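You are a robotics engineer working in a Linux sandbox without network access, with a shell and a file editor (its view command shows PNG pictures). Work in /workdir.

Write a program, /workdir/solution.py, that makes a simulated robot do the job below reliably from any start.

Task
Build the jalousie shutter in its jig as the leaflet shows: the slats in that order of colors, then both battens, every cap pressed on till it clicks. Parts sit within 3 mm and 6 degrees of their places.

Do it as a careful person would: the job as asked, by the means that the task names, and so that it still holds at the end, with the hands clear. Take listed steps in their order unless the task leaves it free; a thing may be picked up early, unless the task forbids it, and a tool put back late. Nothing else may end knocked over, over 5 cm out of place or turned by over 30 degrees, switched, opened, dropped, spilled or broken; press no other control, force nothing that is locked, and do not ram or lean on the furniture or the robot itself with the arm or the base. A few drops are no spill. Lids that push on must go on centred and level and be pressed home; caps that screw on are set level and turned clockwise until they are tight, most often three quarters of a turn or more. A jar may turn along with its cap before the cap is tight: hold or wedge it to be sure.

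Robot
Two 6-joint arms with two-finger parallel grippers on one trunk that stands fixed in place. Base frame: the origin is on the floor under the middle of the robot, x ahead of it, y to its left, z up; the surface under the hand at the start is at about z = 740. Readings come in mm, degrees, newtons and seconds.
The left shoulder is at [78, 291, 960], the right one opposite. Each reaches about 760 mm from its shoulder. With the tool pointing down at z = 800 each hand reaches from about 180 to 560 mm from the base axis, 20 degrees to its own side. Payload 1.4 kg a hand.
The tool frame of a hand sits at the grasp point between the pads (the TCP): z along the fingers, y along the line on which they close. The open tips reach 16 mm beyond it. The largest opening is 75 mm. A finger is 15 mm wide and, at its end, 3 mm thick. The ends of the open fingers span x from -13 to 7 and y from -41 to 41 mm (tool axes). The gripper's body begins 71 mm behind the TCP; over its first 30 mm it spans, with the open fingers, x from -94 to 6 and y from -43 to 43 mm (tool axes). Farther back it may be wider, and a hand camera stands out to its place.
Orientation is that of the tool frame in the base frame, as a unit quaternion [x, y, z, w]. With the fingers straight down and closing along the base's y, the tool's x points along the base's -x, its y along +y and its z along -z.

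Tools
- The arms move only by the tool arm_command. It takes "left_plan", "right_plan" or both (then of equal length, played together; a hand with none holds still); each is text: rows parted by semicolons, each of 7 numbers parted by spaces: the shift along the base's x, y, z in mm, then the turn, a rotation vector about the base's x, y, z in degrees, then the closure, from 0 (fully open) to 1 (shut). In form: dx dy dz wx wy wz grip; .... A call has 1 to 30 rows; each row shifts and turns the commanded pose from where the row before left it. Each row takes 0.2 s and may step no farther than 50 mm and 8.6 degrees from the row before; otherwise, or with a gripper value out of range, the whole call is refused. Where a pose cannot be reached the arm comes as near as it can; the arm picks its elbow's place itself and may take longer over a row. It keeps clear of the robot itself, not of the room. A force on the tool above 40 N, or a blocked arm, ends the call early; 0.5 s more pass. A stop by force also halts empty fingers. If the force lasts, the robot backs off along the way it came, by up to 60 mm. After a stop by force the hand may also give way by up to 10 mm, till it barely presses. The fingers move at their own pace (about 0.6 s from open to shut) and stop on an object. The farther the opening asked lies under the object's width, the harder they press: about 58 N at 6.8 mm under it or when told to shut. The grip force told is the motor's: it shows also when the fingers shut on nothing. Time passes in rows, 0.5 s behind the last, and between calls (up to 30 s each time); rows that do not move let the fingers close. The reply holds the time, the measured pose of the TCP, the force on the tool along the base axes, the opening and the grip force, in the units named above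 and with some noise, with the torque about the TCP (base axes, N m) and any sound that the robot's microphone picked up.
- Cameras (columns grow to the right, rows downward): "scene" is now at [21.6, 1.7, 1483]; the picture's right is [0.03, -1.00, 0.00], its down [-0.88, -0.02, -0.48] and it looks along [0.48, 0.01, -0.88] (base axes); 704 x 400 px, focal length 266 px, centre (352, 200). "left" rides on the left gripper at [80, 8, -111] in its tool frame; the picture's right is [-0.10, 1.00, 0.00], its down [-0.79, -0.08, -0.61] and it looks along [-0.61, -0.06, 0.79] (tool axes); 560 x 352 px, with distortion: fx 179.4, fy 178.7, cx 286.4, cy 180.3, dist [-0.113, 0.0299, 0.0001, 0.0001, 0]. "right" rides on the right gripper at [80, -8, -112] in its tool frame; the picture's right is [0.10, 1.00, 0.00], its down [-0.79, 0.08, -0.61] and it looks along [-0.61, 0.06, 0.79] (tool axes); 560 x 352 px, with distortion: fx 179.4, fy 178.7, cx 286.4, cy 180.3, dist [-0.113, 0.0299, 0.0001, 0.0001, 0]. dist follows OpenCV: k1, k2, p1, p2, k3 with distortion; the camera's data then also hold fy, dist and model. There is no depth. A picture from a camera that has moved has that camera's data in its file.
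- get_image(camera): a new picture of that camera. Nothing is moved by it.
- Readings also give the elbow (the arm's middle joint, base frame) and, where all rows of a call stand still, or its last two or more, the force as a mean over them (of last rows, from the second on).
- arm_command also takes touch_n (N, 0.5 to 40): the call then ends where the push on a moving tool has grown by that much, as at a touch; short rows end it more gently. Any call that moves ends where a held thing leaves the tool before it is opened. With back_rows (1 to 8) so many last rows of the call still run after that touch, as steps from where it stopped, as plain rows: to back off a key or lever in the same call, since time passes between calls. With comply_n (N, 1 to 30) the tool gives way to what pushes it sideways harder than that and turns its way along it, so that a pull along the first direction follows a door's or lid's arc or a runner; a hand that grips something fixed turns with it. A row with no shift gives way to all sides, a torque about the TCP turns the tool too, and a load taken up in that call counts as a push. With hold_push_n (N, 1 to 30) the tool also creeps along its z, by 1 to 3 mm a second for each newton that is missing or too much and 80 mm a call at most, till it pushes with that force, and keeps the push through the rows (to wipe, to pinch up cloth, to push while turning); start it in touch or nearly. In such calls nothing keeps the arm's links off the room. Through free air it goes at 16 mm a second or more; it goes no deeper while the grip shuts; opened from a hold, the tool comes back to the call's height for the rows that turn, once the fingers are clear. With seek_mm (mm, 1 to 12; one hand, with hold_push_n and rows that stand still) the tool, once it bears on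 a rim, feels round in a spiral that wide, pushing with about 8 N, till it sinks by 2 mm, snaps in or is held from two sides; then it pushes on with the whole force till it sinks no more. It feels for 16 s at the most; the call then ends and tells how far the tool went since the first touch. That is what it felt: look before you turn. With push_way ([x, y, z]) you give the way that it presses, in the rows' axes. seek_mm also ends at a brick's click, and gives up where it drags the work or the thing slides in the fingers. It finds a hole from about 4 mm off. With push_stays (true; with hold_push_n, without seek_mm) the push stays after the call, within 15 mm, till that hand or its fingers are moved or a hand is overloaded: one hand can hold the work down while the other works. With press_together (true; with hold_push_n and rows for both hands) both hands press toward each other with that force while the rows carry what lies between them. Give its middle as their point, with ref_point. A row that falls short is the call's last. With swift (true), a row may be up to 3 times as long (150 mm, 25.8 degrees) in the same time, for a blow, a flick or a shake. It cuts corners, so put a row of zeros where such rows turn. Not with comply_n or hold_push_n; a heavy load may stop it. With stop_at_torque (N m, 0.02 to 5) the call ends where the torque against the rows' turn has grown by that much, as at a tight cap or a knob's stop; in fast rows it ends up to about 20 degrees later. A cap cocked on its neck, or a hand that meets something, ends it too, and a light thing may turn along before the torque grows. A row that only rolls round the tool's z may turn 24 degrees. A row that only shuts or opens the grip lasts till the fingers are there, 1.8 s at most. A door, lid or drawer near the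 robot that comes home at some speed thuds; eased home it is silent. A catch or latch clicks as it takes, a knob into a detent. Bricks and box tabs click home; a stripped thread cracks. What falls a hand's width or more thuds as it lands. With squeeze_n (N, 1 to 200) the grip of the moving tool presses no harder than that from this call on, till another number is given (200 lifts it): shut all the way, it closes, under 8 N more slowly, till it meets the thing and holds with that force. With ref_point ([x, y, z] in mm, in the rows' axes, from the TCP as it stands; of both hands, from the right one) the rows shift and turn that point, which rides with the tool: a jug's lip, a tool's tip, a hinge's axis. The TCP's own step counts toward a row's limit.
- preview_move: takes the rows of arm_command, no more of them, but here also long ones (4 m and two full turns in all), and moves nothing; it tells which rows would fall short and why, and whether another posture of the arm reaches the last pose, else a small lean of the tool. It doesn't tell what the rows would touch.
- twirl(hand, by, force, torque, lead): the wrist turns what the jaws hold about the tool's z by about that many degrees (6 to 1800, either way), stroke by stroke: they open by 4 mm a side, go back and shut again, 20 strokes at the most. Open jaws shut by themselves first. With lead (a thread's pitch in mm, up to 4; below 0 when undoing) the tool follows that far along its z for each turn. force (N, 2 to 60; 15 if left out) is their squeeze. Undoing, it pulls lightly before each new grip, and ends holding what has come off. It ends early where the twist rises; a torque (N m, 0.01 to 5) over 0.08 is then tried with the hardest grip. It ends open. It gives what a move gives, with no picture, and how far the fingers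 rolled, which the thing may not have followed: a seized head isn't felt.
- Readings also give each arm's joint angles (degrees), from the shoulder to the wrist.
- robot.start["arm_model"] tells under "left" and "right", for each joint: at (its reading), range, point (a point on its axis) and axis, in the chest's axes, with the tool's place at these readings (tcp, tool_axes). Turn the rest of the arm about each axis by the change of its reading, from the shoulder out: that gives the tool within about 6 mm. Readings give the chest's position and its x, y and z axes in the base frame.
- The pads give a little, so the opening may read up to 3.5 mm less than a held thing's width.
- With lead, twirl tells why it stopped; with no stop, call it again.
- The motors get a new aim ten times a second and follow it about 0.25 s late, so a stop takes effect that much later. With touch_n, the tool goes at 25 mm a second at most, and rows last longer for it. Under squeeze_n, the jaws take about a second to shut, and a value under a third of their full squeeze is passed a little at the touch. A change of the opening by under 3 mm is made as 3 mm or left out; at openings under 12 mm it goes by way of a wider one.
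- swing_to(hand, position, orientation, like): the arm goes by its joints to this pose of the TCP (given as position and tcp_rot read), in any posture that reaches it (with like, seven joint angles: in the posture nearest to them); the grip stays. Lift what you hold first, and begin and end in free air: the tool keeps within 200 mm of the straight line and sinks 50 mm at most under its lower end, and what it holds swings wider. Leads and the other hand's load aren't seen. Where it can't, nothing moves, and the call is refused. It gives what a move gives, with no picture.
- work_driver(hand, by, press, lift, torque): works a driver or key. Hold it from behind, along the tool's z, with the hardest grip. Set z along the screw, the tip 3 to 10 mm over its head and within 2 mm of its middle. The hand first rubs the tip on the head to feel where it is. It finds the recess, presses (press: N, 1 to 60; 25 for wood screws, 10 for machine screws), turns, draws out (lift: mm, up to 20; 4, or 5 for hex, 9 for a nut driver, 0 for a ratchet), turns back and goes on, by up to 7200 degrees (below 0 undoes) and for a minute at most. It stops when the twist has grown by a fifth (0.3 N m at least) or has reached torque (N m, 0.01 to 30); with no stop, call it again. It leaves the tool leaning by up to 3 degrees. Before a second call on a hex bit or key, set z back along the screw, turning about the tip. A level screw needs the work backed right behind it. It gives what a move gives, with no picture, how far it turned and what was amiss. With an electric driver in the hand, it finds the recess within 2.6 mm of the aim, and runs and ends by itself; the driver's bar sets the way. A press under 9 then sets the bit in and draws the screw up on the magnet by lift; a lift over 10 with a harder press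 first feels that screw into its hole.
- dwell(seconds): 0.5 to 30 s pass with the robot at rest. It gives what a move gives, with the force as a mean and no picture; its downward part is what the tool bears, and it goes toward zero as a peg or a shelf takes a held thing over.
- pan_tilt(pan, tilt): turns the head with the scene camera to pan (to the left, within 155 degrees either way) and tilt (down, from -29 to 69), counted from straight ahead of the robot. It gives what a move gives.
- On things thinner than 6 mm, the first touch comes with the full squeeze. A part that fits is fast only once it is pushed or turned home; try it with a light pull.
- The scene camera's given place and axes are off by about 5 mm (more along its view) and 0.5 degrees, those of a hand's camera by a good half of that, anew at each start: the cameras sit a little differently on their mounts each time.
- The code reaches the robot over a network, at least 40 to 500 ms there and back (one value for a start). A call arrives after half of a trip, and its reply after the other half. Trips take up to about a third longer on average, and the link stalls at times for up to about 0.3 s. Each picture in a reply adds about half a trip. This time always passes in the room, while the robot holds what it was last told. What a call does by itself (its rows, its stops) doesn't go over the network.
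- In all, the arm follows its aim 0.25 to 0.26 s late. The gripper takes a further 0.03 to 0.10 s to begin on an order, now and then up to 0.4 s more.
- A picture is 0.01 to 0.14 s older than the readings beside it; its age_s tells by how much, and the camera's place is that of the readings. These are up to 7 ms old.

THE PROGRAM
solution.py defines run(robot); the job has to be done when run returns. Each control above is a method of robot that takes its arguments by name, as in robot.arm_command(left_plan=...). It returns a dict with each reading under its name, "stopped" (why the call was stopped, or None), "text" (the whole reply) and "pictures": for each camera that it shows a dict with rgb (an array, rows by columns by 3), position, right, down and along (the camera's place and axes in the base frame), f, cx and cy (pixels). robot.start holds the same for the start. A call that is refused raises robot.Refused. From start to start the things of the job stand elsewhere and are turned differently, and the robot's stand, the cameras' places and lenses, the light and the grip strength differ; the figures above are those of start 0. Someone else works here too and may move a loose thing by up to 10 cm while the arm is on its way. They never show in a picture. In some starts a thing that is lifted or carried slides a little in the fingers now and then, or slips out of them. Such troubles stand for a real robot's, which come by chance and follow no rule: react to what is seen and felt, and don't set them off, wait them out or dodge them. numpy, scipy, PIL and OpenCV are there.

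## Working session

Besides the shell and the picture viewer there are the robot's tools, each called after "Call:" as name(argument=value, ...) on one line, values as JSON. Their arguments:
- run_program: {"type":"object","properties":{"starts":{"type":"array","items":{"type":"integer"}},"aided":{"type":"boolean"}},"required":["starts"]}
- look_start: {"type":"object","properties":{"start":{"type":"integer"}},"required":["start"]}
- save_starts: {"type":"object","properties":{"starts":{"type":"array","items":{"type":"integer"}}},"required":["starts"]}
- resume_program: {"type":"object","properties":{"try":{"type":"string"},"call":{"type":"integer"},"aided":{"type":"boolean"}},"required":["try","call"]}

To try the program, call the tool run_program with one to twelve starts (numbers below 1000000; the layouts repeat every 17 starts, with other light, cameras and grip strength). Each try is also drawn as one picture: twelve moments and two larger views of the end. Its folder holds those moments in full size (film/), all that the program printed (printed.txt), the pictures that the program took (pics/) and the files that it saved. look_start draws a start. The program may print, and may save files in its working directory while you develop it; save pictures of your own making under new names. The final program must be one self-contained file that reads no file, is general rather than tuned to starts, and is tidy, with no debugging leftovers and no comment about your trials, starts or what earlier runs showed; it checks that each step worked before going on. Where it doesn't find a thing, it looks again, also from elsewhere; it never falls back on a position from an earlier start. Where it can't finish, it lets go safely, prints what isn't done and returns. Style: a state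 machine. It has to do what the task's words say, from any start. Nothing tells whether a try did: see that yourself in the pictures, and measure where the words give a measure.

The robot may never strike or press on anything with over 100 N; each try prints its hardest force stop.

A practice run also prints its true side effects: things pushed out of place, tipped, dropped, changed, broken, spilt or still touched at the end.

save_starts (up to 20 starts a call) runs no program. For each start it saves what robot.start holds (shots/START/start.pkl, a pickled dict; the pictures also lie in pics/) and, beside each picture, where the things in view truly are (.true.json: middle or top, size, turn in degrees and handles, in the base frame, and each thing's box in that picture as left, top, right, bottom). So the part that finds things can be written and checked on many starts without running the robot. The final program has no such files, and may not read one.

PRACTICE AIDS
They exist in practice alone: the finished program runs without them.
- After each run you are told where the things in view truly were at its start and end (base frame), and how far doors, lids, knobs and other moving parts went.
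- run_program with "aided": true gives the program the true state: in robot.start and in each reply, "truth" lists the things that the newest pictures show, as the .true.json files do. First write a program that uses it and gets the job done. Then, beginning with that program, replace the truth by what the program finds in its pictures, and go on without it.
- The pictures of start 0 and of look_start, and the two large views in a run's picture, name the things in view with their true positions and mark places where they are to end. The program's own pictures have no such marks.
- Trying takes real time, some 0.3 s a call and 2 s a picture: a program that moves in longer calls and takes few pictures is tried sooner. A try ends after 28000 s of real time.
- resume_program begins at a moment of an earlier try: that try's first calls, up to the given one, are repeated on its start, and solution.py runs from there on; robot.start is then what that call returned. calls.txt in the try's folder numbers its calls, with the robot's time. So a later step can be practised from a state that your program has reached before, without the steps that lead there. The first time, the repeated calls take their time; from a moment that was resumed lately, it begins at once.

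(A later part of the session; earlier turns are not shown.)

```bash
cd /workdir; cat src/c_kin.py
```

```text
# ---------------------------------------------------------------- the arm's shape

UPPER_ARM, FOREARM, WRIST_LINK, ELBOW_BEND = 264.0, 252.24, 74.0, 13.76
TOOL_OFFSET = np.array([44.0, 0.0, 166.3])
JOINT_RANGE = np.array([[-148, 78], [-88, 118], [0, 160], [-88, 88], [10, 170], [-118, 118]], float)
STRAIGHTEST_ELBOW, LONGEST_SPAN = 20.0, 515.0
FULL_OPENING = 75.0


def shoulder(side):
    return np.array([60.0, -300.0 * side, 960.0])


def chain(side, joints):
    """The poses of the six joints and of the tool; `side` is 1 for the right arm and -1 for the left."""
    q = np.moveaxis(joints, -1, 0)
    steps = [shift(*shoulder(side)) @ turn(Z, side * q[0]),
             shift(20.0) @ turn(Y, q[1]),
             shift(z=UPPER_ARM) @ turn(Y, q[2] - ELBOW_BEND),
             shift(z=FOREARM) @ turn(Y, q[3] + ELBOW_BEND - 90),
             shift(WRIST_LINK) @ turn(Z, side * (90 - q[4])),
             turn(X, side * q[5]),
             turn(Y, 90.0) @ shift(*TOOL_OFFSET)]
    return np.stack(list(itertools.accumulate(steps, np.matmul)), -3)


def joint_axes(side, frames):
    return np.stack([frames[..., k, :3, axis] * sign for k, (axis, sign) in
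                     enumerate([(Z, side), (Y, 1), (Y, 1), (Y, 1), (Z, -side), (X, side)])], -2)


def jacobian(side, joints):
    """The tool's shift and turn for a degree of each joint."""
    frames = chain(side, joints)
    axes = joint_axes(side, frames)
    shifts = np.cross(axes, frames[..., 6:, :3, 3] - frames[..., :6, :3, 3]) * np.radians(1)
    return np.swapaxes(np.concatenate([shifts, axes], -1), -1, -2)


def solve_joints(side, pose):
    """The joint angles for a pose of the tool, and the distance from shoulder to wrist."""
    wrist = pose[..., :3, 3] - pose[..., :3, :3] @ TOOL_OFFSET - shoulder(side)
    yaw = np.degrees(np.arctan2(wrist[..., Y], wrist[..., X]))
    hand = turn(Z, -yaw) @ pose @ turn(Y, -90.0)
    pitch = np.arctan2(-hand[..., Z, X], hand[..., X, X])
    out = np.hypot(wrist[..., X], wrist[..., Y]) - WRIST_LINK * np.cos(pitch) - 20.0
    up = wrist[..., Z] + WRIST_LINK * np.sin(pitch)
    span = np.hypot(out, up)
    bend = np.arccos(np.clip((span ** 2 - UPPER_ARM ** 2 - FOREARM ** 2) / (2 * UPPER_ARM * FOREARM), -1, 1))
    lift = np.degrees(np.arctan2(out, up) - np.arctan2(FOREARM * np.sin(bend), UPPER_ARM + FOREARM * np.cos(bend)))
    elbow = np.degrees(bend) + ELBOW_BEND
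    swivel = np.degrees(np.arcsin(np.clip(hand[..., Y, X], -1, 1)))
    roll = np.degrees(np.arctan2(-hand[..., Y, Z], hand[..., Y, Y]))
    return np.stack([side * yaw, lift, elbow, np.degrees(pitch) - lift - elbow + 90,
                     90 - side * swivel, side * roll], -1), span


def gravity_load(side, joints):
    """Roughly the torque, in N m, that the arm's own weight puts on each joint."""
    frames = chain(side, joints)
    places = frames[..., :3, 3]
    centres = np.stack([(places[..., 1, :] + places[..., 2, :]) / 2, (places[..., 2, :] + places[..., 3, :]) / 2,
                        places[..., 4, :], carry(frames[..., 6, :, :], np.array([[-35.0, 0, -100]]))[..., 0, :]], -2)
    weights = np.array([15.0, 10.0, 7.0, 8.0]) * (np.array([1, 2, 3, 5]) >= np.arange(6)[:, None])
    levers = weights @ centres - weights.sum(1)[:, None] * places[..., :6, :]
    return (np.cross(levers, (0, 0, -0.001)) * joint_axes(side, frames)).sum(-1)


def finger(side):
    """The tip, the shank and the root of a shut finger, in the tool's axes."""
    end, waist = grid((-3, 6), (0, 3.5 * side), (16,)), grid((-20, 6), (0, 6.5 * side), (-6,))
    root = grid((-62, 6), (side, 26 * side), (-58,))
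    return [Solid(np.vstack([end, waist])), Solid(np.vstack([waist, root])), box((-90, 6), (0, 26 * side), (-71, -58))]


def skin(solids, spacings, margins):
    """Rows of a point on these solids and the distance that it has to keep from things."""
    clouds = [solid.skin(spacing) for solid, spacing in zip(solids, spacings)]
    return np.vstack([np.c_[cloud, np.full(len(cloud), margin)] for cloud, margin in zip(clouds, margins)])


MOUNTS = {side: shift(80.0, -7.9 * side, -111.5) @ turn(Z, 90 - 5.6 * side) @ turn(X, -37.75) for side in (1, -1)}
FINGERS = {side: finger(side) for side in (1, -1)}
PALM = [box((-94, 6), (-45, 45), (-101, -63)), lathe([(33, -101), (33, -195)], x=-44.0, facets=8)]
CAMERA = {side: [Solid(carry(MOUNTS[side], grid((-11, 11), (-11, 11), (-22, 0)))),
                 Solid(np.vstack([centre + grid(*[(-4, 4)] * 3) for centre in ((-15, 0, -140), (84, -8 * side, -126))]))]
          for side in (1, -1)}
LINKS = {1: box((-40, 40), (-40, 40), (-30, UPPER_ARM + 30)), 2: box((-60, 35), (-38, 38), (-30, FOREARM + 25)),
         3: box((-30, WRIST_LINK + 30), (-38, 38), (-35, 60))}
ROUND_WRIST = box((-55, WRIST_LINK + 55), (-63, 63), (-60, 85))
FINGER_SKIN = skin(FINGERS[1], (7, 16, 35), (0.0, 1.5, 5.0))
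PALM_SKIN = {side: skin(PALM + CAMERA[side], (35, 40, 14, 20), (6.0, 10.0, 1.5, 3.0)) for side in (1, -1)}
LINK_SKIN = {joint: solid.skin(55 if joint == 1 else 32) for joint, solid in LINKS.items()}


class Jaws(Thing):
    """The outline of the wide open gripper, as the camera on it sees it."""

    def __init__(self, side):
        super().__init__([], np.eye(4), 'black')
        jaw = np.array([((6.5, 40.35, 11.6), (6.5, 42.5, -0.55), (0, -1, 0)),
                        ((6.5, 43.45, -9.3), (6.5, 50.15, -25.7), (0, -1, 0)),
                        ((-12.9, 37.15, 5.3), (-35.1, 38.35, -19.4), (0, 1, 0))])
        palm = np.array([((5.7, 9, -63.6), (5.7, 24, -63.6), (0, 0, -1)), ((5.7, -3, -71.4), (5.7, -13, -71.3), (0, 0, -1))])
        lines = np.vstack([jaw, jaw * (1, -1, 1), palm * (1, -side, 1)])
        self.marks = np.array([(point, unit(b - a), inward) for a, b, inward in lines for point in np.linspace(a, b, 10)])

    def edges(self, eye):
        return self.marks


# ---------------------------------------------------------------- the arm's errors

class Calibration:
    """A Kalman filter for where the links truly are, given what the motors read."""
    BASE, OFFSET, SAG, PLAY, TOOL, PASSING = range(6)
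    SPREAD = np.array([(10, 10, 3, 0.4, 0.6, 0.8), (1.5,) * 6, (0.001, 0.05, 0.05, 0.5, 0.5, 0.5), (0.06,) * 6,
                       (2, 2, 2, 0.6, 0.6, 0.6), (0.15, 0.06, 0.06, 0.12, 0.1, 0.1)])

    def __init__(self, side):
        self.side, self.mount = side, MOUNTS[side]
        self.state = np.zeros((6, 6))
        self.state[self.PLAY] = 0.15, 0.07, 0.03, 0.05, 0.08, 0.05
        self.covariance = np.diag(self.SPREAD.ravel() ** 2)

    def error(self, joints, sense):
        """By how much the links differ from the motors, which last turned in the given sense."""
        state = self.state
        return (state[self.OFFSET] + state[self.SAG] * gravity_load(self.side, joints)
                - state[self.PLAY] * sense + state[self.PASSING])

    def ends(self):
        """The corrections at the arm's base and at its tool."""
        middle = shift(550.0, 0.0, TABLE)
        return moved(middle, self.state[self.BASE]) @ inverse(middle), moved(np.eye(4), self.state[self.TOOL])

    def frames(self, angles):
        base, tool = self.ends()
        frames = base @ chain(self.side, angles)
        frames[..., 6, :, :] = frames[..., 6, :, :] @ tool
        return frames

    def solve(self, poses):
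        """The links' angles for poses of the tool, and how many degrees or mm these leave to the limits."""
        base, tool = self.ends()
        angles, span = solve_joints(self.side, inverse(base) @ poses @ inverse(tool))
        joints = angles - self.state[self.OFFSET]
        slack = np.minimum(joints - JOINT_RANGE[:, 0], JOINT_RANGE[:, 1] - joints).min(-1)
        return angles, np.minimum(slack, LONGEST_SPAN - span)

    def camera(self, joints, sense):
        return self.frames(joints + self.error(joints, sense))[6] @ self.mount

    def slopes(self, joints, sense):
        """How the camera's pose changes with each number of the state."""
        state, camera, columns = self.state, self.camera(joints, sense), []
        for change in np.eye(36).reshape(36, 6, 6) * 0.01:
            self.state = state + change
            columns.append(difference(camera, self.camera(joints, sense)) * 100)
        self.state = state
        return np.array(columns).T

    def travel(self, degrees):
        """Lets the errors that pass with each move fade."""
        keep = np.ones((6, 6))
        keep[self.PASSING] = np.exp(-(degrees + degrees.mean()) / 12)
        self.state = self.state * keep
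        keep = keep.ravel()
        self.covariance = self.covariance * np.outer(keep, keep) + np.diag(self.SPREAD.ravel() ** 2 * (1 - keep ** 2))

    def doubt(self, joints, sense):
        slopes = self.slopes(joints, sense)
        return slopes @ self.covariance @ slopes.T

    def learn(self, joints, sense, fit):
        start, prior = self.state, inverse(self.covariance)
        for _ in range(2):
            slopes = self.slopes(joints, sense)
            miss = difference(self.camera(joints, sense), fit.pose) + slopes @ (self.state - start).ravel()
            self.covariance = inverse(prior + slopes.T @ fit.information @ slopes)
            self.state = start + (self.covariance @ slopes.T @ (fit.information @ miss + fit.pull)).reshape(6, 6)

    def find_mount(self, lens, pictures):
        """Finds where the camera sits on the hand; in the brightest of several pictures only the gripper is dark."""
        view = View(lens, MOUNTS[self.side], [], np.max(pictures, 0))
        fit = best_fit(view, [(view, Jaws(self.side))], [], spread(view, (3, 3, 3, 0.3, 0.3, 0.3)), 0.93, 20)
        if fit.share < 0.7:
            raise Trouble('the fingers are not seen clearly')
        self.mount = view.pose


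# ---------------------------------------------------------------- moving an arm

class Trouble(Exception):
    """A step did not work out."""


class Link:
    """The robot, its latest readings, and whether it has heard something click."""

    def __init__(self, robot):
        self.robot, self.readings, self.clicked = robot, robot.start, False

    def ask(self, control, **arguments):
        try:
            reply = getattr(self.robot, control)(**arguments)
        except self.robot.Refused as refusal:
            raise Trouble(f'{control} was refused: {refusal}') from refusal
        self.clicked |= bool(re.search('heard:.*(snap|click)', reply['text']))
        return reply

    def call(self, control, **arguments):
        self.readings = self.ask(control, **arguments)
        return self.readings

    def picture(self, camera):
        return self.ask('get_image', camera=camera)['pictures'][camera]


class Arm:
    """Leads the links along paths, making up for the joints' friction, play and softness."""
    STIFFNESS = np.radians([400.0, 400.0, 400.0, 18.0, 18.0, 18.0])

    def __init__(self, link, name):
        self.link, self.name, self.side = link, name, 1 if name == 'right' else -1
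        self.calibration, self.lens = Calibration(self.side), Lens(link.readings['pictures'][name])
        self.friction, self.bias, self.sense = np.array([0.12, 0.42, 0.35, 0.8, 0.55, 0.52]), np.zeros(6), np.ones(6)
        self.opening, self.part, self.grip, self.width = FULL_OPENING, None, None, 0.0
        self.order = self.joints = self.aim = self.turning_point = self.haven = self.adrift = None
        self.restart()

    def reading(self, name):
        return np.array(self.link.readings[f'{self.name}_{name}'])

    def read_pose(self):
        pose = shift(*self.reading('position'))
        pose[:3, :3] = Rotation.from_quat(self.reading('tcp_rot')).as_matrix()
        return pose

    def restart(self):
        """Goes on from the measured pose, where the robot's own aim is not known."""
        self.order, self.adrift = self.read_pose(), True
        self.joints = solve_joints(self.side, self.order)[0]
        self.aim = self.turning_point = self.angles()
        self.carry_part()

    def take_aim(self):
        """Tells the robot its aim outright; later rows then count from a known pose."""
        place, quaternion = self.order[:3, 3].tolist(), Rotation.from_matrix(self.order[:3, :3]).as_quat().tolist()
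        self.adrift = False
        if self.link.call('swing_to', hand=self.name, position=place, orientation=quaternion)['stopped']:
            self.restart()

    def angles(self):
        return self.joints + self.calibration.error(self.joints, self.sense)

    def tool(self):
        return self.calibration.frames(self.angles())[6]

    def lag(self, way):
        """How far the tool has stayed behind its aim."""
        return (self.calibration.frames(self.aim)[6] - self.tool())[:3, 3] @ way

    def holds(self):
        return self.part is not None and self.reading('grip_width') > self.width - 5

    def learn(self, fit):
        """Corrects the calibration by a fit of the camera's pose."""
        before = self.angles()
        self.calibration.learn(self.joints, self.sense, fit)
        change = self.angles() - before
        self.aim, self.turning_point = self.aim + change, self.turning_point + change
        self.carry_part()

    def hand(self, tool, opening):
        fingers = [Thing(FINGERS[side], tool @ shift(y=side * opening / 2)) for side in (1, -1)]
        return fingers + [Thing(PALM, tool), Thing(CAMERA[self.side], tool)]

    def body(self, angles=None, opening=None):
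        """The arm as things: two fingers, the palm, the camera, the links, and the room that the wrist claims."""
        frames = self.calibration.frames(self.angles() if angles is None else angles)
        return (self.hand(frames[6], self.reading('grip_width') if opening is None else opening)
                + [Thing([solid], frames[joint]) for joint, solid in (LINKS | {3: ROUND_WRIST}).items()])

    def skin(self, tools, openings):
        """Points on the hand at each of these poses and openings, and the distance that each has to keep."""
        jaw = FINGER_SKIN[:, :3] + np.multiply.outer(openings, (0, 0.5, 0))[..., None, :]
        palm = PALM_SKIN[self.side]
        points = [carry(tools, jaw), carry(tools, jaw * (1, -1, 1)), carry(tools, palm[:, :3])]
        return np.concatenate(points, -2), np.r_[FINGER_SKIN[:, 3], FINGER_SKIN[:, 3], palm[:, 3]]

    def send(self, orders):
        """Plays poses in the robot's own reckoning, which counts in tenths."""
        rows = []
        for order in orders:
            length, angle = gap(self.order, order)
            for pieces in range(int(max(length / 48, angle / 8.3)) + 1, 0, -1):
                step = (difference(self.order, order) / pieces).round(1)
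                rows.append(' '.join(f'{value:.1f}' for value in step) + f' {1 - self.opening / FULL_OPENING:.2f}')
                self.order = moved(self.order, step)
        for first in range(0, len(rows), 30):
            reply = self.link.call('arm_command', **{f'{self.name}_plan': ';'.join(rows[first:first + 30])})
            if reply['stopped'] or 'out of reach' in reply['text']:
                self.restart()
                raise Trouble(reply['stopped'] or f'the {self.name} arm has fallen short')
        self.joints = solve_joints(self.side, self.read_pose())[0]
        self.carry_part()
        if self.part and not self.holds():
            raise Trouble('the part has left the fingers')

    def carry_part(self):
        if self.part:
            self.part.pose = self.tool() @ inverse(self.grip)

    def follow(self, path, rest=2, push=(0.0, 0.0, 0.0)):
        """Leads the links through a path of angles, a row for each, bearing down with `push` newtons."""
        orders = []
        for angles in path:
            ahead = (angles - self.turning_point) * self.sense
            self.sense = np.where(ahead < -0.08, -self.sense, self.sense)
            self.turning_point = np.where((ahead > 0) | (ahead < -0.08), angles, self.turning_point)
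            self.calibration.travel(np.abs(angles - self.aim))
            self.aim, joints = angles, angles - self.calibration.error(angles, self.sense)
            load = jacobian(self.side, angles)[:3].T @ push / np.radians(1000) / self.STIFFNESS
            order = joints + self.friction * self.sense + self.bias + load
            order[2] = max(order[2], STRAIGHTEST_ELBOW)
            orders.append(chain(self.side, order)[6])
        self.send(orders + orders[-1:] * rest)

    def steps(self, start, goal, pace):
        """Angles that lead straight to the goal, at about `pace` mm a row."""
        tools = self.calibration.frames(np.linspace(start, goal, 6))[:, 6]
        shifts, turns = gap(tools[:-1], tools[1:])
        count = int(max(shifts.max(), turns.max() * 5.5) * 5 / pace) + 1
        return list(np.linspace(start, goal, count + 1)[1:])

    def sweep_through(self, waypoints):
        """Moves briskly through waypoints in free air and eases into the last, its haven for close work."""
        if self.adrift:
            self.take_aim()
        path, self.haven = [self.aim], None
        for waypoint in waypoints:
            path += self.steps(path[-1], waypoint, 36)
        self.follow(path[1:-1] + [path[-1] + (path[-2] - path[-1]) * share for share in (0.4, 0.15, 0.05, 0)], rest=3)
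        self.haven = self.calibration.frames(self.aim)[6]

    def line(self, pose, pace):
        """Moves the tool on a straight line, at `pace` mm a row."""
        start = self.calibration.frames(self.aim)[6]
        step = difference(start, pose)
        count = int(max(norm(step[:3]), norm(step[3:]) * 3) / pace) + 1
        angles, slack = self.calibration.solve(np.array([moved(start, step * (k + 1) / count) for k in range(count)]))
        if slack.min() < -1:
            raise Trouble(f'the {self.name} arm cannot follow a line')
        self.follow(angles)

    def settle(self, pose, way, tolerance=1.2):
        """Comes slowly to a pose along a way, so that every joint's friction and play are taken up."""
        for attempt in range(5):
            (back, goal), slack = self.calibration.solve(np.array([shift(*-6 * way) @ pose, pose]))
            if slack.min() < -1:
                raise Trouble(f'the {self.name} arm cannot reach its pose')
            lead = np.where(np.abs(goal - back) > 0.1, goal - back, 0.1 * self.sense)
            back = goal - np.sign(lead) * np.maximum(np.abs(lead), 0.35)
            self.follow(self.steps(self.aim, back, 8) + list(np.linspace(back, goal, 5)), rest=1)
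            lag = np.clip(self.aim - self.angles(), -1.5, 1.5) * (0.7 if attempt == 0 else 0.45)
            self.bias, self.friction = self.bias + 0.85 * lag, np.clip(self.friction + 0.15 * lag * self.sense, 0.03, 2)
            miss = difference(pose, self.tool())
            if max(norm(np.cross(miss[:3], way)), abs(miss[:3] @ way) / 2, norm(miss[3:]) * 1.3) < tolerance:
                return
        if norm(miss[:3]) > tolerance + 5:
            self.bias = np.zeros(6)
            self.restart()
            raise Trouble(f'the {self.name} arm does not come to its pose')

    def set_jaws(self, opening):
        self.opening = float(np.clip(opening, 0, FULL_OPENING))
        self.send([self.order] * 4)
        return float(self.reading('grip_width'))

    def snap(self):
        """Takes a picture; its camera's data tell where the motors have come to rest."""
        picture = self.link.picture(self.name)
        self.joints = solve_joints(self.side, camera_pose(picture) @ inverse(MOUNTS[self.side]))[0]
        return picture['rgb']
```

```bash
cd /workdir; cat src/d_survey.py
```

```text
# ---------------------------------------------------------------- finding things

BENCH = np.array([[-380.0, -595.0], [450.0, 595.0]])
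STRIPE = 10.7


def find_frame(view):
    frame = Frame(shift(560.0, 50.0, TABLE))
    sweep(view, frame, [], 260, 6.5, np.arange(-30, 31, 5))
    sweep(view, frame, [], 8, 2, np.arange(-4, 5))
    if Fit(frame, [(view, frame)], [], spread(frame, (3, 3, 1e-3, 1e-3, 1e-3, 1))).share < 0.5:
        raise Trouble('the frame is not in sight')
    return frame


def coverage(view, slat, things):
    """How much of a standing slat's upper part shows its colour."""
    points = carry(slat.pose, grid(np.linspace(-68, 68, 12), (0,), (15, 21)))
    points = points[view.shows(points, things)]
    return np.minimum(sample(view.shade(slat.colour), view.project(points)), 1).mean() if len(points) > 6 else 0.0


class Bench:
    """All that stands on the table."""

    def __init__(self, view):
        self.frame = find_frame(view)
        self.pins, self.jig = [Pin(self.frame.pose @ shift(x, y)) for x, y in PINS], Jig(self.frame.pose)
        self.next_bench = Thing([box((-100, 700), (BENCH[0, Y] - 700, BENCH[0, Y] - 150), (0, 180))], self.frame.pose)
        self.holders, self.loose, self.fitted, self.mirages = [], [], [], []
        self.leaflet = Leaflet(self.frame.pose @ shift(220.0, 0.0, Leaflet.RAISED) @ turn(Y, Leaflet.LEAN))
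        self.steady(view)
        sweep(view, self.leaflet, [self.frame], 130, 5, np.arange(-30, 31, 3), 2.0)
        sweep(view, self.leaflet, [self.frame], 8, 2, np.arange(-3, 4), 2.0)
        fit = Fit(self.leaflet, [(view, self.leaflet)], [self.frame], spread(self.leaflet, (5, 5, 2, 0.5, 1, 2)))
        if fit.share < 0.4:
            raise Trouble('the leaflet is not in sight')

    def fixtures(self):
        return [self.frame, self.jig, self.leaflet, self.next_bench] + self.pins + self.fitted

    def landmarks(self):
        return [self.frame] + self.pins + [part for part in self.fitted if isinstance(part, Batten)]

    def add_fitted(self, part):
        self.fitted.append(part)
        if isinstance(part, Batten):
            self.frame.marks = self.frame.marks[distance(carry(self.frame.pose, self.frame.marks[:, 0]), [part]) > 1.5]

    def things(self, *without):
        return [thing for thing in self.fixtures() + self.holders + self.loose if thing not in without]

    def steady(self, view):
        """Corrects the pose of the head's camera by what it sees of the frame."""
        pairs = [(view, mark) for mark in self.landmarks()]
        best_fit(view, pairs, self.fixtures(), spread(view, (4, 4, 7, 0.4, 0.4, 0.4)), 0.8, 6)

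    def take_stock(self, view):
        """Adds the loose parts that a view shows, and keeps the holder's empty pieces while it has not moved."""
        for find in (self.find_slats, self.find_battens, self.find_caps):
            self.loose += [part for part in find(view) if self.is_new(part)]
        filled = [Holder(part.pose) for part in self.loose if isinstance(part, Slat) and part.stands()]
        if filled and self.in_holder(filled[0]):
            filled += [piece for piece in self.holders if distance(piece.place() - (0, 0, 20), filled) > 0]
        self.holders = filled or self.holders

    def in_holder(self, slat):
        return any(norm(slat.place() - piece.place()) < 12 for piece in self.holders)

    def is_new(self, part):
        return all(other.colour != part.colour or norm(other.place() - part.place()) > 20 for other in self.loose)

    def is_real(self, part):
        """Tells whether a part could lie there, and has not been looked for there in vain."""
        return (all(norm(part.place() - place) > 12 for place in self.mirages)
                and distance(carry(part.pose, part.SOLID.skin(14)), self.fixtures()).min() > -5)

    def blobs(self, view, colour, height, things):
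        """Yields the places, at a height over the table, that each patch of a colour covers."""
        _, labels = cv2.connectedComponents((view.shade(colour) > 0.5).astype(np.uint8))
        rows, columns = np.nonzero(labels)
        places = view.on_level(np.c_[columns, rows], TABLE + height)
        labels = labels[rows, columns] * (view.shows(places, things) & ~hidden(places, view.pose[:3, 3], self.fitted, 5))
        for label in np.unique(labels[labels > 0]):
            middle = carry(inverse(self.frame.pose), places[labels == label]).mean(0)[:2]
            if (BENCH[0] < middle).all() and (middle < BENCH[1]).all():
                yield places[labels == label]

    def long_blobs(self, view, colour, height):
        """Yields a pose, with its x along the patch, for each patch that is as long as a part."""
        for places in self.blobs(view, colour, height, self.fixtures()):
            if len(places) > 25:
                middle = places.mean(0)
                way = np.linalg.svd(places - middle, full_matrices=False)[2][0]
                ends = np.percentile((places - middle) @ way, (1, 99))
                if ends[1] - ends[0] > 90:
                    yield shift(*middle + way * ends.mean()) @ turn(Z, np.degrees(np.arctan2(way[Y], way[X])))

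    def find_battens(self, view):
        found, things = [], self.fixtures()
        for pose in self.long_blobs(view, 'green', BATTEN_HALF[Z]):
            batten = Batten(pose)
            sweep(view, batten, things, 21, 3, np.arange(-6, 7, 2))
            if sweep(view, batten, things, 4, 1, np.arange(-1.5, 2, 0.5)) > 0.55 and self.is_real(batten):
                found.append(batten)
        return found

    def find_slats(self, view):
        """The slats that stand in their holder, and any that lie flat."""
        candidates, found, things = [], [], self.fixtures()
        for colour in SLAT_COLOURS:
            for pose in self.long_blobs(view, colour, SLAT_STANDS):
                candidates.append(Slat(pose, colour))
            for pose in self.long_blobs(view, colour, SLAT_HALF[Y]):
                candidates.append(Slat(pose @ turn(X, 90.0), colour))
        for slat in candidates:
            sweep(view, slat, things, 40, 4, np.arange(-24, 25, 4))
        scores = np.array([sweep(view, slat, things, 4, 1, np.arange(-3, 4)) for slat in candidates])
        scores += [0.3 * self.in_holder(slat) for slat in candidates]
        for index in np.argsort(-scores)[:(scores > 0.45).sum()]:
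            slat = candidates[index]
            behind = view.on_level(view.project(slat.place()[None]), TABLE)
            if self.is_real(slat) and not hidden(behind, view.pose[:3, 3], found, 8)[0]:
                found += [slat] + (self.neighbours(view, slat) if slat.stands() else [])
        return [slat for index, slat in enumerate(found)
                if all(norm(slat.place() - other.place()) > 25 for other in found[:index])]

    def neighbours(self, view, first):
        """The slats in the other slots of the holder."""
        found, things = [], self.fixtures()
        for slot in range(1 - len(GROOVES), len(GROOVES)):
            pose = first.pose @ shift(y=slot * HOLDER_PITCH)
            slat = max((Slat(pose, colour) for colour in SLAT_COLOURS), key=lambda slat: coverage(view, slat, things))
            if slot and coverage(view, slat, things) > 0.6:
                found.append(slat)
        return found

    def find_caps(self, view):
        """The caps on the table, the clearest first."""
        found, things = [], self.things()
        for places in self.blobs(view, 'brass', CAP_HEIGHT / 2, things):
            if len(places) >= 3 and np.ptp(places, axis=0).max() < 45:
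                cap = Cap(shift(*places.mean(0)))
                score = sweep(view, cap, things, 6, 1.5, width=1.5)
                if score > 0.55 and distance(cap.place(), things) > CAP_RADIUS - 2 and self.is_real(cap):
                    found.append((score, cap))
        return [cap for _, cap in sorted(found, key=lambda candidate: -candidate[0])]

    def read_order(self, view):
        """How much the leaflet's view from above speaks for each colour in each groove, counted from the right."""
        spots = carry(self.leaflet.pose, grid((0,), np.arange(-208.0, -98.0), np.arange(54.0, 72.0, 2)))
        if not view.shows(spots, [self.frame]).all():
            return np.zeros((len(GROOVES), len(SLAT_COLOURS)))
        profile = sample(view.rgb, view.project(spots).reshape(110, -1, 2)).mean(1)
        first = np.convolve(profile.min(1), np.ones(round(len(GROOVES) * STRIPE)), 'valid').argmin()
        red, green, blue = profile[np.round(first + STRIPE * (np.arange(len(GROOVES)) + 0.5)).astype(int)].T
        return np.c_[red - 1.3 * green + 0.3 * blue, 0.7 * (green - blue), 1.2 * (blue - red) + 15]
```

```bash
cd /workdir; sed -n 1,260p src/e_plan.py
```

```text
# ---------------------------------------------------------------- grips and berths

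PAD, TIP = np.array([2.0, 0.0, 12.0]), np.array([[-3.0, 0.0, 16.0], [6.0, 0.0, 16.0]])
UPRIGHT = np.array([0.0, 0.0, -1.0])
GAPE, LET_GO = 14.0, 7.0


class Grips:
    """Poses of the tool in a part's axes, the widths that they close on, and how awkward they are."""

    def __init__(self, poses, widths, costs):
        self.poses = np.reshape(poses, (-1, 4, 4))
        self.widths, self.costs = (np.broadcast_to(values, len(self.poses)) for values in (widths, costs))

    def __getitem__(self, which):
        return Grips(self.poses[which], self.widths[which], self.costs[which])

    def __add__(self, other):
        return Grips(np.r_[self.poses, other.poses], np.r_[self.widths, other.widths], np.r_[self.costs, other.costs])

    def __len__(self):
        return len(self.poses)

    def plus(self, costs):
        """Those grips that are still possible with these further costs."""
        return Grips(self.poses, self.widths, self.costs + costs)[np.isfinite(costs)]

    def shortlist(self, count, chance):
        return self[np.argsort(self.costs + chance.exponential(0.6, len(self)))[:count]]

    def under(self, symmetries):
        count = len(symmetries)
        return Grips(symmetries @ self.poses[:, None], self.widths.repeat(count), self.costs.repeat(count))


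def pinch(offset, lean, floor):
    """Grips from above that close along y at x = offset, lean toward x, and reach down to z = floor."""
    leaning = turn(Y, -lean) @ DOWN
    lowest = carry(leaning, TIP - PAD)[..., Z].min(-1)
    return shift(offset, 0.0, floor - lowest) @ leaning @ shift(*-PAD)


def slat_grips():
    """By the faces, or by the long edges when it lies flat."""
    offset, lean = grid(np.arange(-48, 49, 12), np.arange(-20, 56, 5)).T
    costs = (offset / 45) ** 2 + ((lean - 20) / 40) ** 2
    return (Grips(pinch(offset, lean, SLAT_HALF[Z] - 15), 2 * SLAT_HALF[Y], costs)
            + Grips(turn(X, -90.0) @ pinch(offset, lean, 1 - SLAT_HALF[Y]), 2 * SLAT_HALF[Z], costs + 1)[::3])


def batten_grips():
    """Across the width; rolled so that the pads bear on two opposite edges; or by the faces at a corner."""
    offset, lean, roll = grid(np.arange(-140, 141, 20), np.arange(-24, 65, 8), (0, -15, 15, -21, 21)).T
    cos, sin = np.cos(np.radians(roll)), np.abs(np.sin(np.radians(roll)))
    bite = np.where(roll == 0, BATTEN_HALF[Z] - 1, np.abs(BATTEN_HALF[Y] * sin - BATTEN_HALF[Z] * cos) + 5)
    costs = (offset / 80) ** 2 + ((lean - 15) / 45) ** 2 + (roll / 11) ** 2
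    across = Grips(turn(X, roll) @ pinch(offset, lean, -bite), 2 * (BATTEN_HALF[Y] * cos + BATTEN_HALF[Z] * sin), costs)
    heading, flip = grid(np.arange(10, 91, 8), (0, 180)).T
    corner = shift(BATTEN_HALF[X] - 13, 13 - BATTEN_HALF[Y]) @ turn(Z, heading) @ turn(X, -90.0) @ turn(Z, flip)
    return across + Grips(corner @ shift(*-PAD), 2 * BATTEN_HALF[Z], 3.0)


def cap_grips():
    """Low down on its wall; for a long reach also a little higher."""
    lean, far = np.r_[-50:45:5, 45:58:1.25], np.r_[50:61:1.25]
    return (Grips(pinch(0.0, lean, 3.5 - CAP_HEIGHT / 2), 2 * CAP_RADIUS, ((lean - 15) / 30) ** 2)
            + Grips(pinch(0.0, far, 6.0 - CAP_HEIGHT / 2), 2 * CAP_RADIUS, ((far - 15) / 30) ** 2 + 2.5))


def postures():
    """Poses of the hand at every heading and lean, with the edge of its fingertips at the origin."""
    heading, lean = grid(np.arange(0, 360, 15), np.arange(-45, 61, 7.5)).T
    return Grips(turn(Z, heading) @ turn(Y, -lean) @ DOWN @ shift(*-TIP[(lean >= 0) * 1].T), 0.0, (lean / 30) ** 2)


HALF_TURNS = np.array([np.eye(4)] + [turn(axis, 180.0) for axis in (Z, X, Y)])
GRIPS = {Slat: slat_grips(), Batten: batten_grips(), Cap: cap_grips()}
ALL_ROUND = Grips(turn(Y, np.arange(0.0, 360.0, 7.5)) @ shift(*-PAD), 2 * CAP_RADIUS, 0.0)
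POSTURES = postures()
PART_SKIN = {kind: kind.SOLID.skin(14) for kind in GRIPS}
SYMMETRIES = {Slat: HALF_TURNS, Batten: HALF_TURNS, Cap: turn(Z, np.arange(0.0, 360.0, 5.0))}


class Berth:
    """Where a part belongs. It goes in along its z and meets the frame `entry` mm before it is home.

    `stops` lists how far from home its going in is checked, and `releases` how far from home it may be let go.
    `targets` are the poses that will do; a cap may come tilted, since it rights itself.
    """

    def __init__(self, name, kind, colour, home, entry=0.0, stops=(), releases=(0,), tilts=(0, -7, 7)):
        self.name, self.kind, self.colour, self.home, self.way = name, kind, colour, home, -home[:3, Z]
        self.entry, self.stops, self.releases = entry, stops, releases
        self.targets, self.costs = home @ HALF_TURNS, np.zeros(len(HALF_TURNS))
        if kind is Cap:
            heading, tilt = grid(np.arange(0, 360, 6 if entry else 12), tilts).T
            raised = 0.0 if entry else CAP_RADIUS * np.abs(np.sin(np.radians(tilt)))
            self.targets = home @ shift(z=raised - CAP_HEIGHT / 2) @ turn(Z, heading) @ turn(Y, tilt) @ shift(*-MOUTH[0])
            self.costs = np.abs(tilt) / 3.5

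    def short_of(self, pose, length):
        return shift(*-length * self.way) @ pose

    def offsets(self, pose, wanted):
        """By how much the corners of a part's leading end are off where they should be."""
        depths = carry(wanted, self.kind.SOLID.corners) @ self.way
        leading = MOUTH if self.kind is Cap else self.kind.SOLID.corners[depths > depths.max() - 1]
        return carry(pose, leading) - carry(wanted, leading)

    def aside(self, pose, wanted):
        return norm(np.cross(self.offsets(pose, wanted), self.way)).max()

    def behind(self, pose, wanted):
        return -(self.offsets(pose, wanted) @ self.way).min()


def berths(frame, order):
    """The leaflet's steps: the slats from the right, the far and the near batten, and the caps."""
    result = [Berth(f'slat {number + 1}', Slat, colour, frame.pose @ shift(0.0, y + 14.8, 25.9) @ turn(X, GROOVE_SLANT),
                    52.0, (43, 36), (4, 8, 12, 17, 23)) for number, (y, colour) in enumerate(zip(GROOVES, order))]
    result += [Berth(f'the {name} batten', Batten, 'green', frame.pose @ shift(x, 0.0, FRAME_TOP + BATTEN_HALF[Z])
                     @ turn(Z, 90.0), PIN_TOP - FRAME_TOP, (8,), (2, 5, 8, 10, 12))
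               for name, x in (('far', PINS[0, X]), ('near', PINS[-1, X]))]
    height = FRAME_TOP + 2 * BATTEN_HALF[Z]
    return result + [Berth(f'cap {number + 1}', Cap, 'brass', frame.pose @ shift(x, y, height + CAP_HEIGHT / 2),
                           PIN_TOP - height) for number, (x, y) in enumerate(PINS)]


# ---------------------------------------------------------------- planning

PARKED = np.array([-45.0, 2.0, 98.0, 65.0, 90.0, 0.0])
STAND_OFF = 40.0
SWAP_COST, RELAY_COST, LAST_RESORT = 2.0, 3.0, 40.0
WITHDRAWAL, RUN_UP, RAKED_TO = 28.0, 16.0, (660.0, 675.0, 690.0)


def strain(spare, least, weight=18.0):
    """The cost of working with this much to spare; a little less than the least is a last resort."""
    return np.select([spare > least, spare > least - 1.5], [weight / (np.maximum(spare, 0) + 2), LAST_RESORT], np.inf)


def off_trunk(points):
    """How far a cloud of points keeps from the trunk and the shoulders."""
    return np.maximum(points[..., X] - 172.0, np.abs(points[..., Y]) - 400.0).min(-1)


class Planner:
    """Chooses grips, hand-overs, viewpoints and routes that the arms can reach and that touch nothing.

    With some `whim` it strays from its best choice, so that a step that failed is tried in another way.
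    """

    def __init__(self, arms, bench, chance, whim=0.0):
        self.arms, self.bench, self.chance, self.whim, self.spots = arms, bench, chance, whim, {}

    def other(self, arm):
        return self.arms[arm is self.arms[0]]

    def without(self, part):
        """A planner for the time when a part has been picked up."""
        planner = copy.copy(self)
        planner.bench = copy.copy(self.bench)
        planner.bench.loose = [other for other in self.bench.loose if other is not part]
        return planner

    def uniform(self, low, high, count):
        return self.chance.uniform(low, high, (count,) + np.shape(low))

    def room(self, arm, tools, openings, things):
        """How much room the hand has to spare at each pose. The fingertips may go right down to the table."""
        points, margins = arm.skin(tools, openings)
        height = points[..., Z] - TABLE
        height = np.where((margins == 0) & (height > 0.3), np.inf, height - 0.3)
        return np.minimum(off_trunk(points) - 15, (np.minimum(distance(points, things, 40.0), height) - margins).min(-1))

    def link_room(self, arm, angles, things):
        """How far the arm's links keep from things and from the table at each of these angles."""
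        frames = arm.calibration.frames(angles)
        points = np.concatenate([carry(frames[:, joint], cloud) for joint, cloud in LINK_SKIN.items()], 1)
        return np.minimum(distance(points, things), points[..., Z] - TABLE).min(-1)

    def whole_room(self, arm, angles, opening, things, laden=True):
        """How much room the whole arm, with what it carries, has to spare at each of these angles."""
        tools = arm.calibration.frames(angles)[:, 6]
        points, margins = arm.skin(tools, opening)
        if laden and arm.part:
            load = carry(tools @ inverse(arm.grip), PART_SKIN[type(arm.part)])
            points, margins = np.concatenate([points, load], 1), np.r_[margins, np.zeros(load.shape[1])]
        room = (np.minimum(distance(points, things), points[..., Z] - TABLE) - margins).min(-1)
        return np.min([room, off_trunk(points), self.link_room(arm, angles, things) - 10], 0)

    def obstacles(self, arm):
        other = self.other(arm)
        return self.bench.things() + other.body() + ([other.part] if other.part else [])

    def rate(self, arm, tools, openings, way, stretch, things):
        """The cost of working at each of these poses of the tool, coming along a way and drawing back."""
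        stations = shift(*np.outer(-way, (0, 0.4 * stretch, stretch)))[:, None] @ tools.reshape(-1, 4, 4)
        stations = np.concatenate([stations, stations[:1] @ shift(z=-WITHDRAWAL)])
        angles, slack = arm.calibration.solve(stations)
        costs = strain(slack.min(0), 2.5) + self.chance.exponential(self.whim, slack.shape[1])
        openings = np.broadcast_to(openings, tools.shape[:-2]).ravel()
        for which in np.array_split(np.flatnonzero(np.isfinite(costs)), np.isfinite(costs).sum() // 300 + 1):
            costs[which] += strain(self.room(arm, stations[:, which], openings[which], things).min(0), 0.0, 4.0)
            costs[which] += strain(self.link_room(arm, angles[0, which], things) - 7.5, 0.0, 10.0)
        return costs.reshape(tools.shape[:-2])

    def grips(self, arm, kind):
        """The grips in which the palm and the camera stay off the part."""
        grips, palm = GRIPS[kind], PALM_SKIN[arm.side]
        return grips[(kind.SOLID.distance(carry(grips.poses, palm[:, :3])) - palm[:, 3]).min(-1) > 4]

    def picking(self, arm, part, grips, things=None):
        """The cost of picking a part up, for each grip and symmetry."""
        tools = part.pose @ SYMMETRIES[type(part)] @ grips.poses[:, None]
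        return self.rate(arm, tools, grips.widths[:, None] + GAPE, UPRIGHT, STAND_OFF, things or self.bench.things(part))

    def placing(self, arm, berth, grips):
        """The cost of putting a part in its berth, for each grip, target and point of release."""
        tools = berth.targets @ grips.poses[:, None]
        return np.stack([self.rate(arm, berth.short_of(tools, release), grips.widths[:, None] + LET_GO, berth.way,
                                   berth.entry + 25 - release, self.bench.things()) + berth.costs + 0.07 * release
                         for release in berth.releases], -1)

    def meetings(self, kind):
        """Poses in free air in which a part might change hands."""
        poses = shift(*self.uniform((320, -120, 900), (480, 120, 1020), 3000).T)
        poses[:, :3, :3] = Rotation.from_quat(self.chance.normal(size=(3000, 4))).as_matrix()
        return self.in_free_air(kind, poses)

    def in_free_air(self, kind, poses):
        return poses[carry(poses, kind.SOLID.corners)[..., Z].min(-1) > TABLE + 125]

    def swapping(self, giver, gives, takes, meetings):
        """Yields, for each grip of the giver, the cost of handing over to each of the taker's at each meeting."""
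        taker = self.other(giver)
        giving, taking = (strain(arm.calibration.solve(meetings @ grips.poses[:, None])[1], 10)
                          for arm, grips in ((giver, gives), (taker, takes)))
        points, margins = taker.skin(takes.poses, takes.widths + GAPE)
        for pose, width, cost in zip(gives.poses, gives.widths, giving):
            room = (distance(points, giver.hand(pose, width + GAPE)) - margins).min(-1)
            yield np.where(room > 10, SWAP_COST + 15 / np.maximum(room, 1) + takes.costs, np.inf)[:, None] + cost + taking

    def takes(self, taker, berth, swaps):
        """The best grips for the hand that takes a part over, with what the rest of the way costs."""
        grips = self.grips(taker, berth.kind)
        grips = grips.shortlist(120, self.chance) if swaps else grips
        return self.onward(taker, berth, grips, swaps).shortlist(24, self.chance).under(SYMMETRIES[berth.kind])

    def free_spots(self, tilts=(0, -7, 7)):
        """Places on the table, before the frame, where a cap can be put down."""
        spots = self.bench.frame.pose @ shift(*grid((-265, -195), np.arange(-180, 181, 90), (CAP_HEIGHT / 2,)).T)
        return [Berth('the table', Cap, 'brass', spot, tilts=tilts)
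                for spot in spots[distance(spots[:, :3, 3], self.bench.things()) > 45]]

    def relays(self, berth):
        """Free spots from which a cap can go straight to its berth, and what that costs."""
        if berth not in self.spots:
```

```bash
cd /workdir; sed -n 261,490p src/e_plan.py
```

```text
            grips = [self.onward(arm, berth, self.grips(arm, Cap), 0).shortlist(8, self.chance) for arm in self.arms]
            costs = {spot: min((self.picking(arm, Cap(spot.home), some).min(1) + some.costs).min(initial=np.inf)
                               for arm, some in zip(self.arms, grips)) for spot in self.free_spots()}
            self.spots[berth] = [(spot, costs[spot] + RELAY_COST) for spot in sorted(costs, key=costs.get)
                                 if np.isfinite(costs[spot])]
        return self.spots[berth]

    def onward(self, arm, berth, grips, swaps):
        """Adds to these grips the cost of bringing a part to its berth, changing grips at most so often."""
        if not len(grips):
            return grips
        direct = grips.plus(self.placing(arm, berth, grips).min((1, 2)))
        if not swaps:
            return direct
        few = grips.shortlist(5 if berth.kind is Cap else 30, self.chance)
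        if berth.kind is Cap:
            costs = [self.placing(arm, spot, few).min((1, 2)) + cost for spot, cost in self.relays(berth)[:8]]
            return direct + few.plus(np.min(costs + [np.full(len(few), np.inf)], 0))
        takes = self.takes(self.other(arm), berth, swaps - 1)
        costs = [each.min(initial=np.inf) for each in self.swapping(arm, few, takes, self.meetings(berth.kind))]
        return direct + few.plus(np.array(costs))

    def first_grip(self, parts, berth):
        """The part to pick up for a berth, the arm and the grip; None if it cannot be done."""
        picks, options = [], []
        for part, arm in itertools.product(parts, self.arms):
            grips = self.grips(arm, berth.kind)
            picks.append((part, arm, grips.plus(self.picking(arm, part, grips).min(1))))
        for swaps, good_enough in enumerate((5.5, LAST_RESORT, np.inf)):
            for part, arm, grips in picks:
                grips = self.without(part).onward(arm, berth, grips, swaps)
                if len(grips):
                    options.append((grips.costs.min(), part, arm, grips[grips.costs.argmin()]))
            options.sort(key=lambda option: option[0])
            if options and options[0][0] < good_enough:
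                return options[0][1:]
        return None

    def errand(self, caps, limit=np.inf):
        """A free spot, and the cap, the arm and the grip to bring one of these there; None if that costs too much.

        A cap that has fallen over is put down as nearly upright as the hand can turn it.
        """
        options = []
        for cap, arm in itertools.product(caps, self.arms):
            grips = self.grips(arm, Cap) if cap.stands() else ALL_ROUND
            grips = grips.plus(self.picking(arm, cap, grips).min(1) - grips.costs)
            spots = self.free_spots() if cap.stands() else self.free_spots((0, -15, 15, -30, 30, -90, 90))
            for spot in spots if len(grips) and grips.costs.min() < limit else []:
                costs = grips.costs + self.placing(arm, spot, grips).min((1, 2))
                options.append((costs.min(), spot, cap, arm, grips[costs.argmin()]))
        best = min(options, key=lambda option: option[0], default=(np.inf,))
        return best[1:] if np.isfinite(best[0]) else None

    def fetching(self, cap):
        """The cost of picking a cap up when the frame has its battens and caps on."""
        things = self.bench.fixtures() + [Thing([box((-98, 98), (-152, 152), (0, 56)), box((-91, 91), (-118, 118), (0, 70))],
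                                                self.bench.frame.pose)]
        return min(self.picking(arm, cap, self.grips(arm, Cap)[::-2], things).min() for arm in self.arms)

    def raking(self, arm, cap, batten, grips, least_room):
        """Ways to draw a cap nearer with a batten's side: the cost, the grip, the batten's last pose and the stroke."""
        toward, things = cap.place() - shoulder(arm.side), self.bench.things(batten, cap)
        turned, afterward = grips.under(HALF_TURNS), {}
        for side, angle, dip, reach in grid((1, -1), np.arange(16, 57, 4), (3, 7, 12, 18, 24), RAKED_TO):
            touching = (shift(*cap.place()) @ turn(Z, side * angle + np.degrees(np.arctan2(toward[Y], toward[X])))
                        @ shift(26 - 0.55 * dip, -side * (BATTEN_HALF[Y] + CAP_RADIUS), BATTEN_HALF[Z] - CAP_HEIGHT / 2 - 1)
                        @ turn(Y, dip) @ shift(-BATTEN_HALF[X]))
            way, length = side * touching[:3, Y], max(norm(toward[:2]) - reach, 20) / np.sin(np.radians(angle))
            poses = shift(*np.outer(way, np.linspace(-RUN_UP, length, 8))) @ touching
            room = min(distance(carry(poses, PART_SKIN[Batten]), things).min(),
                       distance(cap.place() + np.outer(np.linspace(0, length, 5), way), things).min() - 20)
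            if room < least_room:
                continue
            costs = self.rate(arm, poses[[0, -1], None] @ turned.poses, turned.widths, UPRIGHT, STAND_OFF, things).max(0)
            costs += turned.costs
            best = costs.argmin()
            if np.isfinite(costs[best]) and (side, angle, reach) not in afterward:
                afterward[side, angle, reach] = self.fetching(Cap(shift(*length * way) @ cap.pose))
            if np.isfinite(costs[best]) and afterward[side, angle, reach] < LAST_RESORT:
                yield (costs[best] + 20 / room + dip / 8 + length / 100 + 3 * afterward[side, angle, reach],
                       grips[best // len(HALF_TURNS)], poses[-1] @ HALF_TURNS[best % len(HALF_TURNS)],
                       (RUN_UP + length) * way)

    def rake_grip(self, battens, caps):
        """The batten, the arm and the grip with which these caps are best drawn nearer; None if none will do."""
        options = []
        for batten, arm in itertools.product(battens, self.arms):
            grips = self.grips(arm, Batten)
            grips = grips.plus(self.picking(arm, batten, grips).min(1))
            options += [(cost, batten, arm, grip) for cap in caps if len(grips)
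                        for cost, grip, _, _ in self.raking(arm, cap, batten, grips, 7)]
        return min(options, key=lambda option: option[0])[1:] if options else None

    def poking(self, part, point, way, stretch):
        """The arm and the pose of its shut hand that best push on a point of a part."""
        tools, things = shift(*point) @ POSTURES.poses, self.bench.things()
        costs = np.array([self.rate(arm, shift(*-2 * way) @ tools, 0.0, way, stretch, things) for arm in self.arms])
        palms = np.array([distance(arm.skin(tools, 0.0)[0][:, -len(PALM_SKIN[1]):], [part]).min(1) for arm in self.arms])
        costs = np.where(palms > 5, costs + POSTURES.costs + 2 * norm(tools[:, :3, Z] - way), np.inf)
        if not np.isfinite(costs.min()):
            raise Trouble('no hand gets at the part to push it')
        which, pose = np.unravel_index(costs.argmin(), costs.shape)
        return self.arms[which], tools[pose]

    def resting(self, arm):
        """A pose of the tool at which what it holds lies low over a free place of the table; a cap stands upright."""
        places = shift(*grid((330, 420), np.arange(-400, 401, 100), (0,)).T)
        tools = (places[:, None] @ POSTURES.poses).reshape(-1, 4, 4)
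        skin = carry(inverse(arm.grip), PART_SKIN[type(arm.part)])
        tools = shift(z=TABLE - np.minimum(carry(tools, skin)[..., Z].min(-1), -1.0)) @ tools
        points, things = carry(tools, skin), self.bench.things()
        costs = self.rate(arm, tools, arm.width + LET_GO, UPRIGHT, STAND_OFF, things) + points[..., Z].mean(-1) / 3
        costs += 15 * norm((tools @ inverse(arm.grip))[:, :3, Z] + UPRIGHT) * isinstance(arm.part, Cap)
        costs[distance(points, things).min(-1) < (35 if isinstance(arm.part, Cap) else 15)] = np.inf
        if not np.isfinite(costs.min()):
            raise Trouble('there is no place to put the part down')
        return tools[costs.argmin()]

    def hand_over(self, giver, berth, swaps):
        """The cost, the taker's grip and the part's pose for the best hand-over; None if there is none."""
        takes, meetings, best = self.takes(self.other(giver), berth, swaps - 1), self.meetings(berth.kind), None
        for _ in range(3):
            costs = next(self.swapping(giver, Grips(giver.grip, giver.width, 0.0), takes, meetings))
            costs += 0.004 * norm(giver.calibration.solve(meetings @ giver.grip)[0] - giver.aim)
            ranked = list(zip(*np.unravel_index(np.argsort(costs, None)[:min(np.isfinite(costs).sum(), 60)], costs.shape)))
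            best = next(((costs[take, meeting], takes[take], meetings[meeting]) for take, meeting in ranked
                         if self.can_meet(giver, takes[take], meetings[meeting], 9)), best)
            if ranked:
                near = meetings[[meeting for _, meeting in ranked[:12]]].repeat(100, 0)
                meetings = self.in_free_air(berth.kind, moved(near, self.chance.normal(0, (25,) * 3 + (10,) * 3, (len(near), 6))))
        return best

    def can_meet(self, giver, take, pose, spare):
        """Tells whether each hand can come and go while the other holds the part at this pose."""
        taker, backs = self.other(giver), shift(z=-np.linspace(0, STAND_OFF + 15, 4))
        (giving, slack), (taking, more) = (arm.calibration.solve(pose @ grip @ backs)
                                           for arm, grip in ((giver, giver.grip), (taker, take.poses[0])))
        things, gape = self.bench.things(), max(take.widths[0], giver.width) + GAPE
        return (min(slack.min(), more.min()) > spare
                and self.whole_room(giver, giving, gape, things + taker.body(taking[0], gape), False).min() > spare
                and self.whole_room(taker, taking, gape, things + giver.body(giving[0], gape)).min() > spare)

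    def viewpoints(self, arm, spot, distances, room, things, count):
        """Angles at which the arm has room and its camera sees a spot beyond the fingertips."""
        toward = spot - shoulder(arm.side)
        heading, tilt, lean, aside, ahead, far = self.uniform((-110, -40, 0, -35, 3, distances[0]),
                                                              (110, 40, 80, 35, 26, distances[1]), 8000).T
        seen = shift(*arm.calibration.mount[:3, 3]) @ turn(X, aside) @ turn(Y, -ahead) @ shift(z=far)
        tools = (shift(*spot) @ turn(Z, heading + np.degrees(np.arctan2(toward[Y], toward[X]))) @ turn(X, tilt)
                 @ turn(Y, -lean) @ DOWN @ shift(*-seen[:, :3, 3].T))
        angles, slack = arm.calibration.solve(tools)
        angles, found = angles[slack > 8], np.zeros((0, 6))
        for some in np.array_split(angles, len(angles) // 300 + 1):
            if len(found) < count:
                found = np.vstack([found, some[self.whole_room(arm, some, FULL_OPENING, things) > room]])
        return found[:count]

    def insight(self, arm, angles, opening, part, others):
        """What a picture from these angles would tell about a part's pose relative to the frame."""
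        body, things = arm.body(angles, opening), self.bench.things(part) + [part]
        view = View(arm.lens, body[2].pose @ arm.calibration.mount, body[:3] + others)
        marks = np.vstack([Edges(view, mark, things).slopes(view) for mark in self.bench.landmarks()])
        doubt = inverse(marks.T @ marks + inverse(spread(view, (2, 2, 2, 0.3, 0.3, 0.3))))
        edges = Edges(view, part, things)
        both = np.c_[edges.slopes(part), edges.slopes(view), edges.fringes(part)] / edges.tolerances[:, None]
        both = both[view.lens.covers(carry(inverse(view.pose), edges.points), 25)]
        information = both.T @ both
        information[6:, 6:] += block_diag(inverse(doubt + spread(view, (0.4,) * 3 + (0,) * 3)), np.eye(3) / FRINGE ** 2)
        return information[:6, :6] - information[:6, 6:] @ np.linalg.solve(information[6:, 6:], information[6:, :6])

    def lookouts(self, arm, part, in_view, in_the_way, known=0.0):
        """Angles from which an arm's camera adds most to what is known of a part's pose, the best first."""
        things = self.bench.things() + [part] + in_the_way
        candidates = self.viewpoints(arm, part.place(), (150, 400), 20, things, 120)
        if self.whole_room(arm, arm.aim[None], FULL_OPENING, things)[0] > 20:
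            candidates = np.vstack([candidates, arm.aim])
        known = known + inverse(spread(part, (2,) * 6))
        levers = np.radians(0.7 * norm(part.SOLID.extent * (1 - np.eye(3))))
        sizes = np.r_[1, 1, 1, (part.pose[:3, :3] ** 2) @ levers ** 2]
        costs = [np.sqrt(np.diag(inverse(known + self.insight(arm, angles, FULL_OPENING, part, in_view))) @ sizes)
                 * (1 + 0.0006 * norm(angles - arm.aim)) for angles in candidates]
        return np.vstack([candidates[np.argsort(costs)], PARKED])

    def watching(self, worker, poses):
        """Lookouts for the idle arm while the other takes its part through these poses; the first one counts."""
        stations, part = worker.calibration.solve(poses @ worker.grip)[0], copy.copy(worker.part)
        part.pose, bodies = poses[0], [worker.body(angles) for angles in stations]
        known = self.insight(worker, stations[0], worker.width, part, [])
        return self.lookouts(self.other(worker), part, bodies[0], sum(bodies, [worker.part]), known)

    def route(self, arm, goal, wanted):
        """Waypoints by which the arm gets to these angles without touching anything; None if there are none."""
        things, opening = self.obstacles(arm), max(arm.opening, arm.width)
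        ends = np.array([arm.aim, goal])
        lifts = shift(*self.uniform((-90, -60, 30), (10, 60, 170), 20).T)
        lifted = arm.calibration.solve(lifts[:, None] @ arm.calibration.frames(ends)[:, 6])[0].reshape(-1, 6)
        between = ends[0] + self.uniform((0,), (1,), 50) * (goal - ends[0]) + self.chance.normal(0, 22, (50, 6))
        nodes = np.vstack([ends, PARKED, lifted, between])
        angles, slack = arm.calibration.solve(arm.calibration.frames(nodes)[:, 6])
        rooms = self.whole_room(arm, nodes, opening, things)
        usable = (np.arange(len(nodes)) < 2) | ((slack > 5) & (rooms > wanted + 5) & (norm(angles - nodes) < 1))
        if rooms[1] < 0:
            return None
        nodes, rooms = nodes[usable], rooms[usable]
        lengths = norm((nodes[:, None] - nodes) * (1, 1, 0.8, 0.5, 0.4, 0.3)) + 3
        proven = np.zeros(lengths.shape, bool)
        for _ in range(150):
            total, before = dijkstra(lengths, indices=1, return_predecessors=True)
            if not np.isfinite(total[0]):
                return None
            path = [0]
            while path[-1] != 1:
                path.append(before[path[-1]])
            for a, b in zip(path, path[1:]):
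                if not proven[a, b]:
                    room = self.whole_room(arm, np.array(arm.steps(nodes[a], nodes[b], 12)), opening, things).min()
                    if room < min(wanted, min(rooms[a], rooms[b]) - 1, max(0.7 * min(rooms[a], rooms[b]), 0)):
                        lengths[a, b] = lengths[b, a] = np.inf
                        break
                    proven[a, b] = proven[b, a] = True
            else:
                return nodes[path[1:]]
        return None
```

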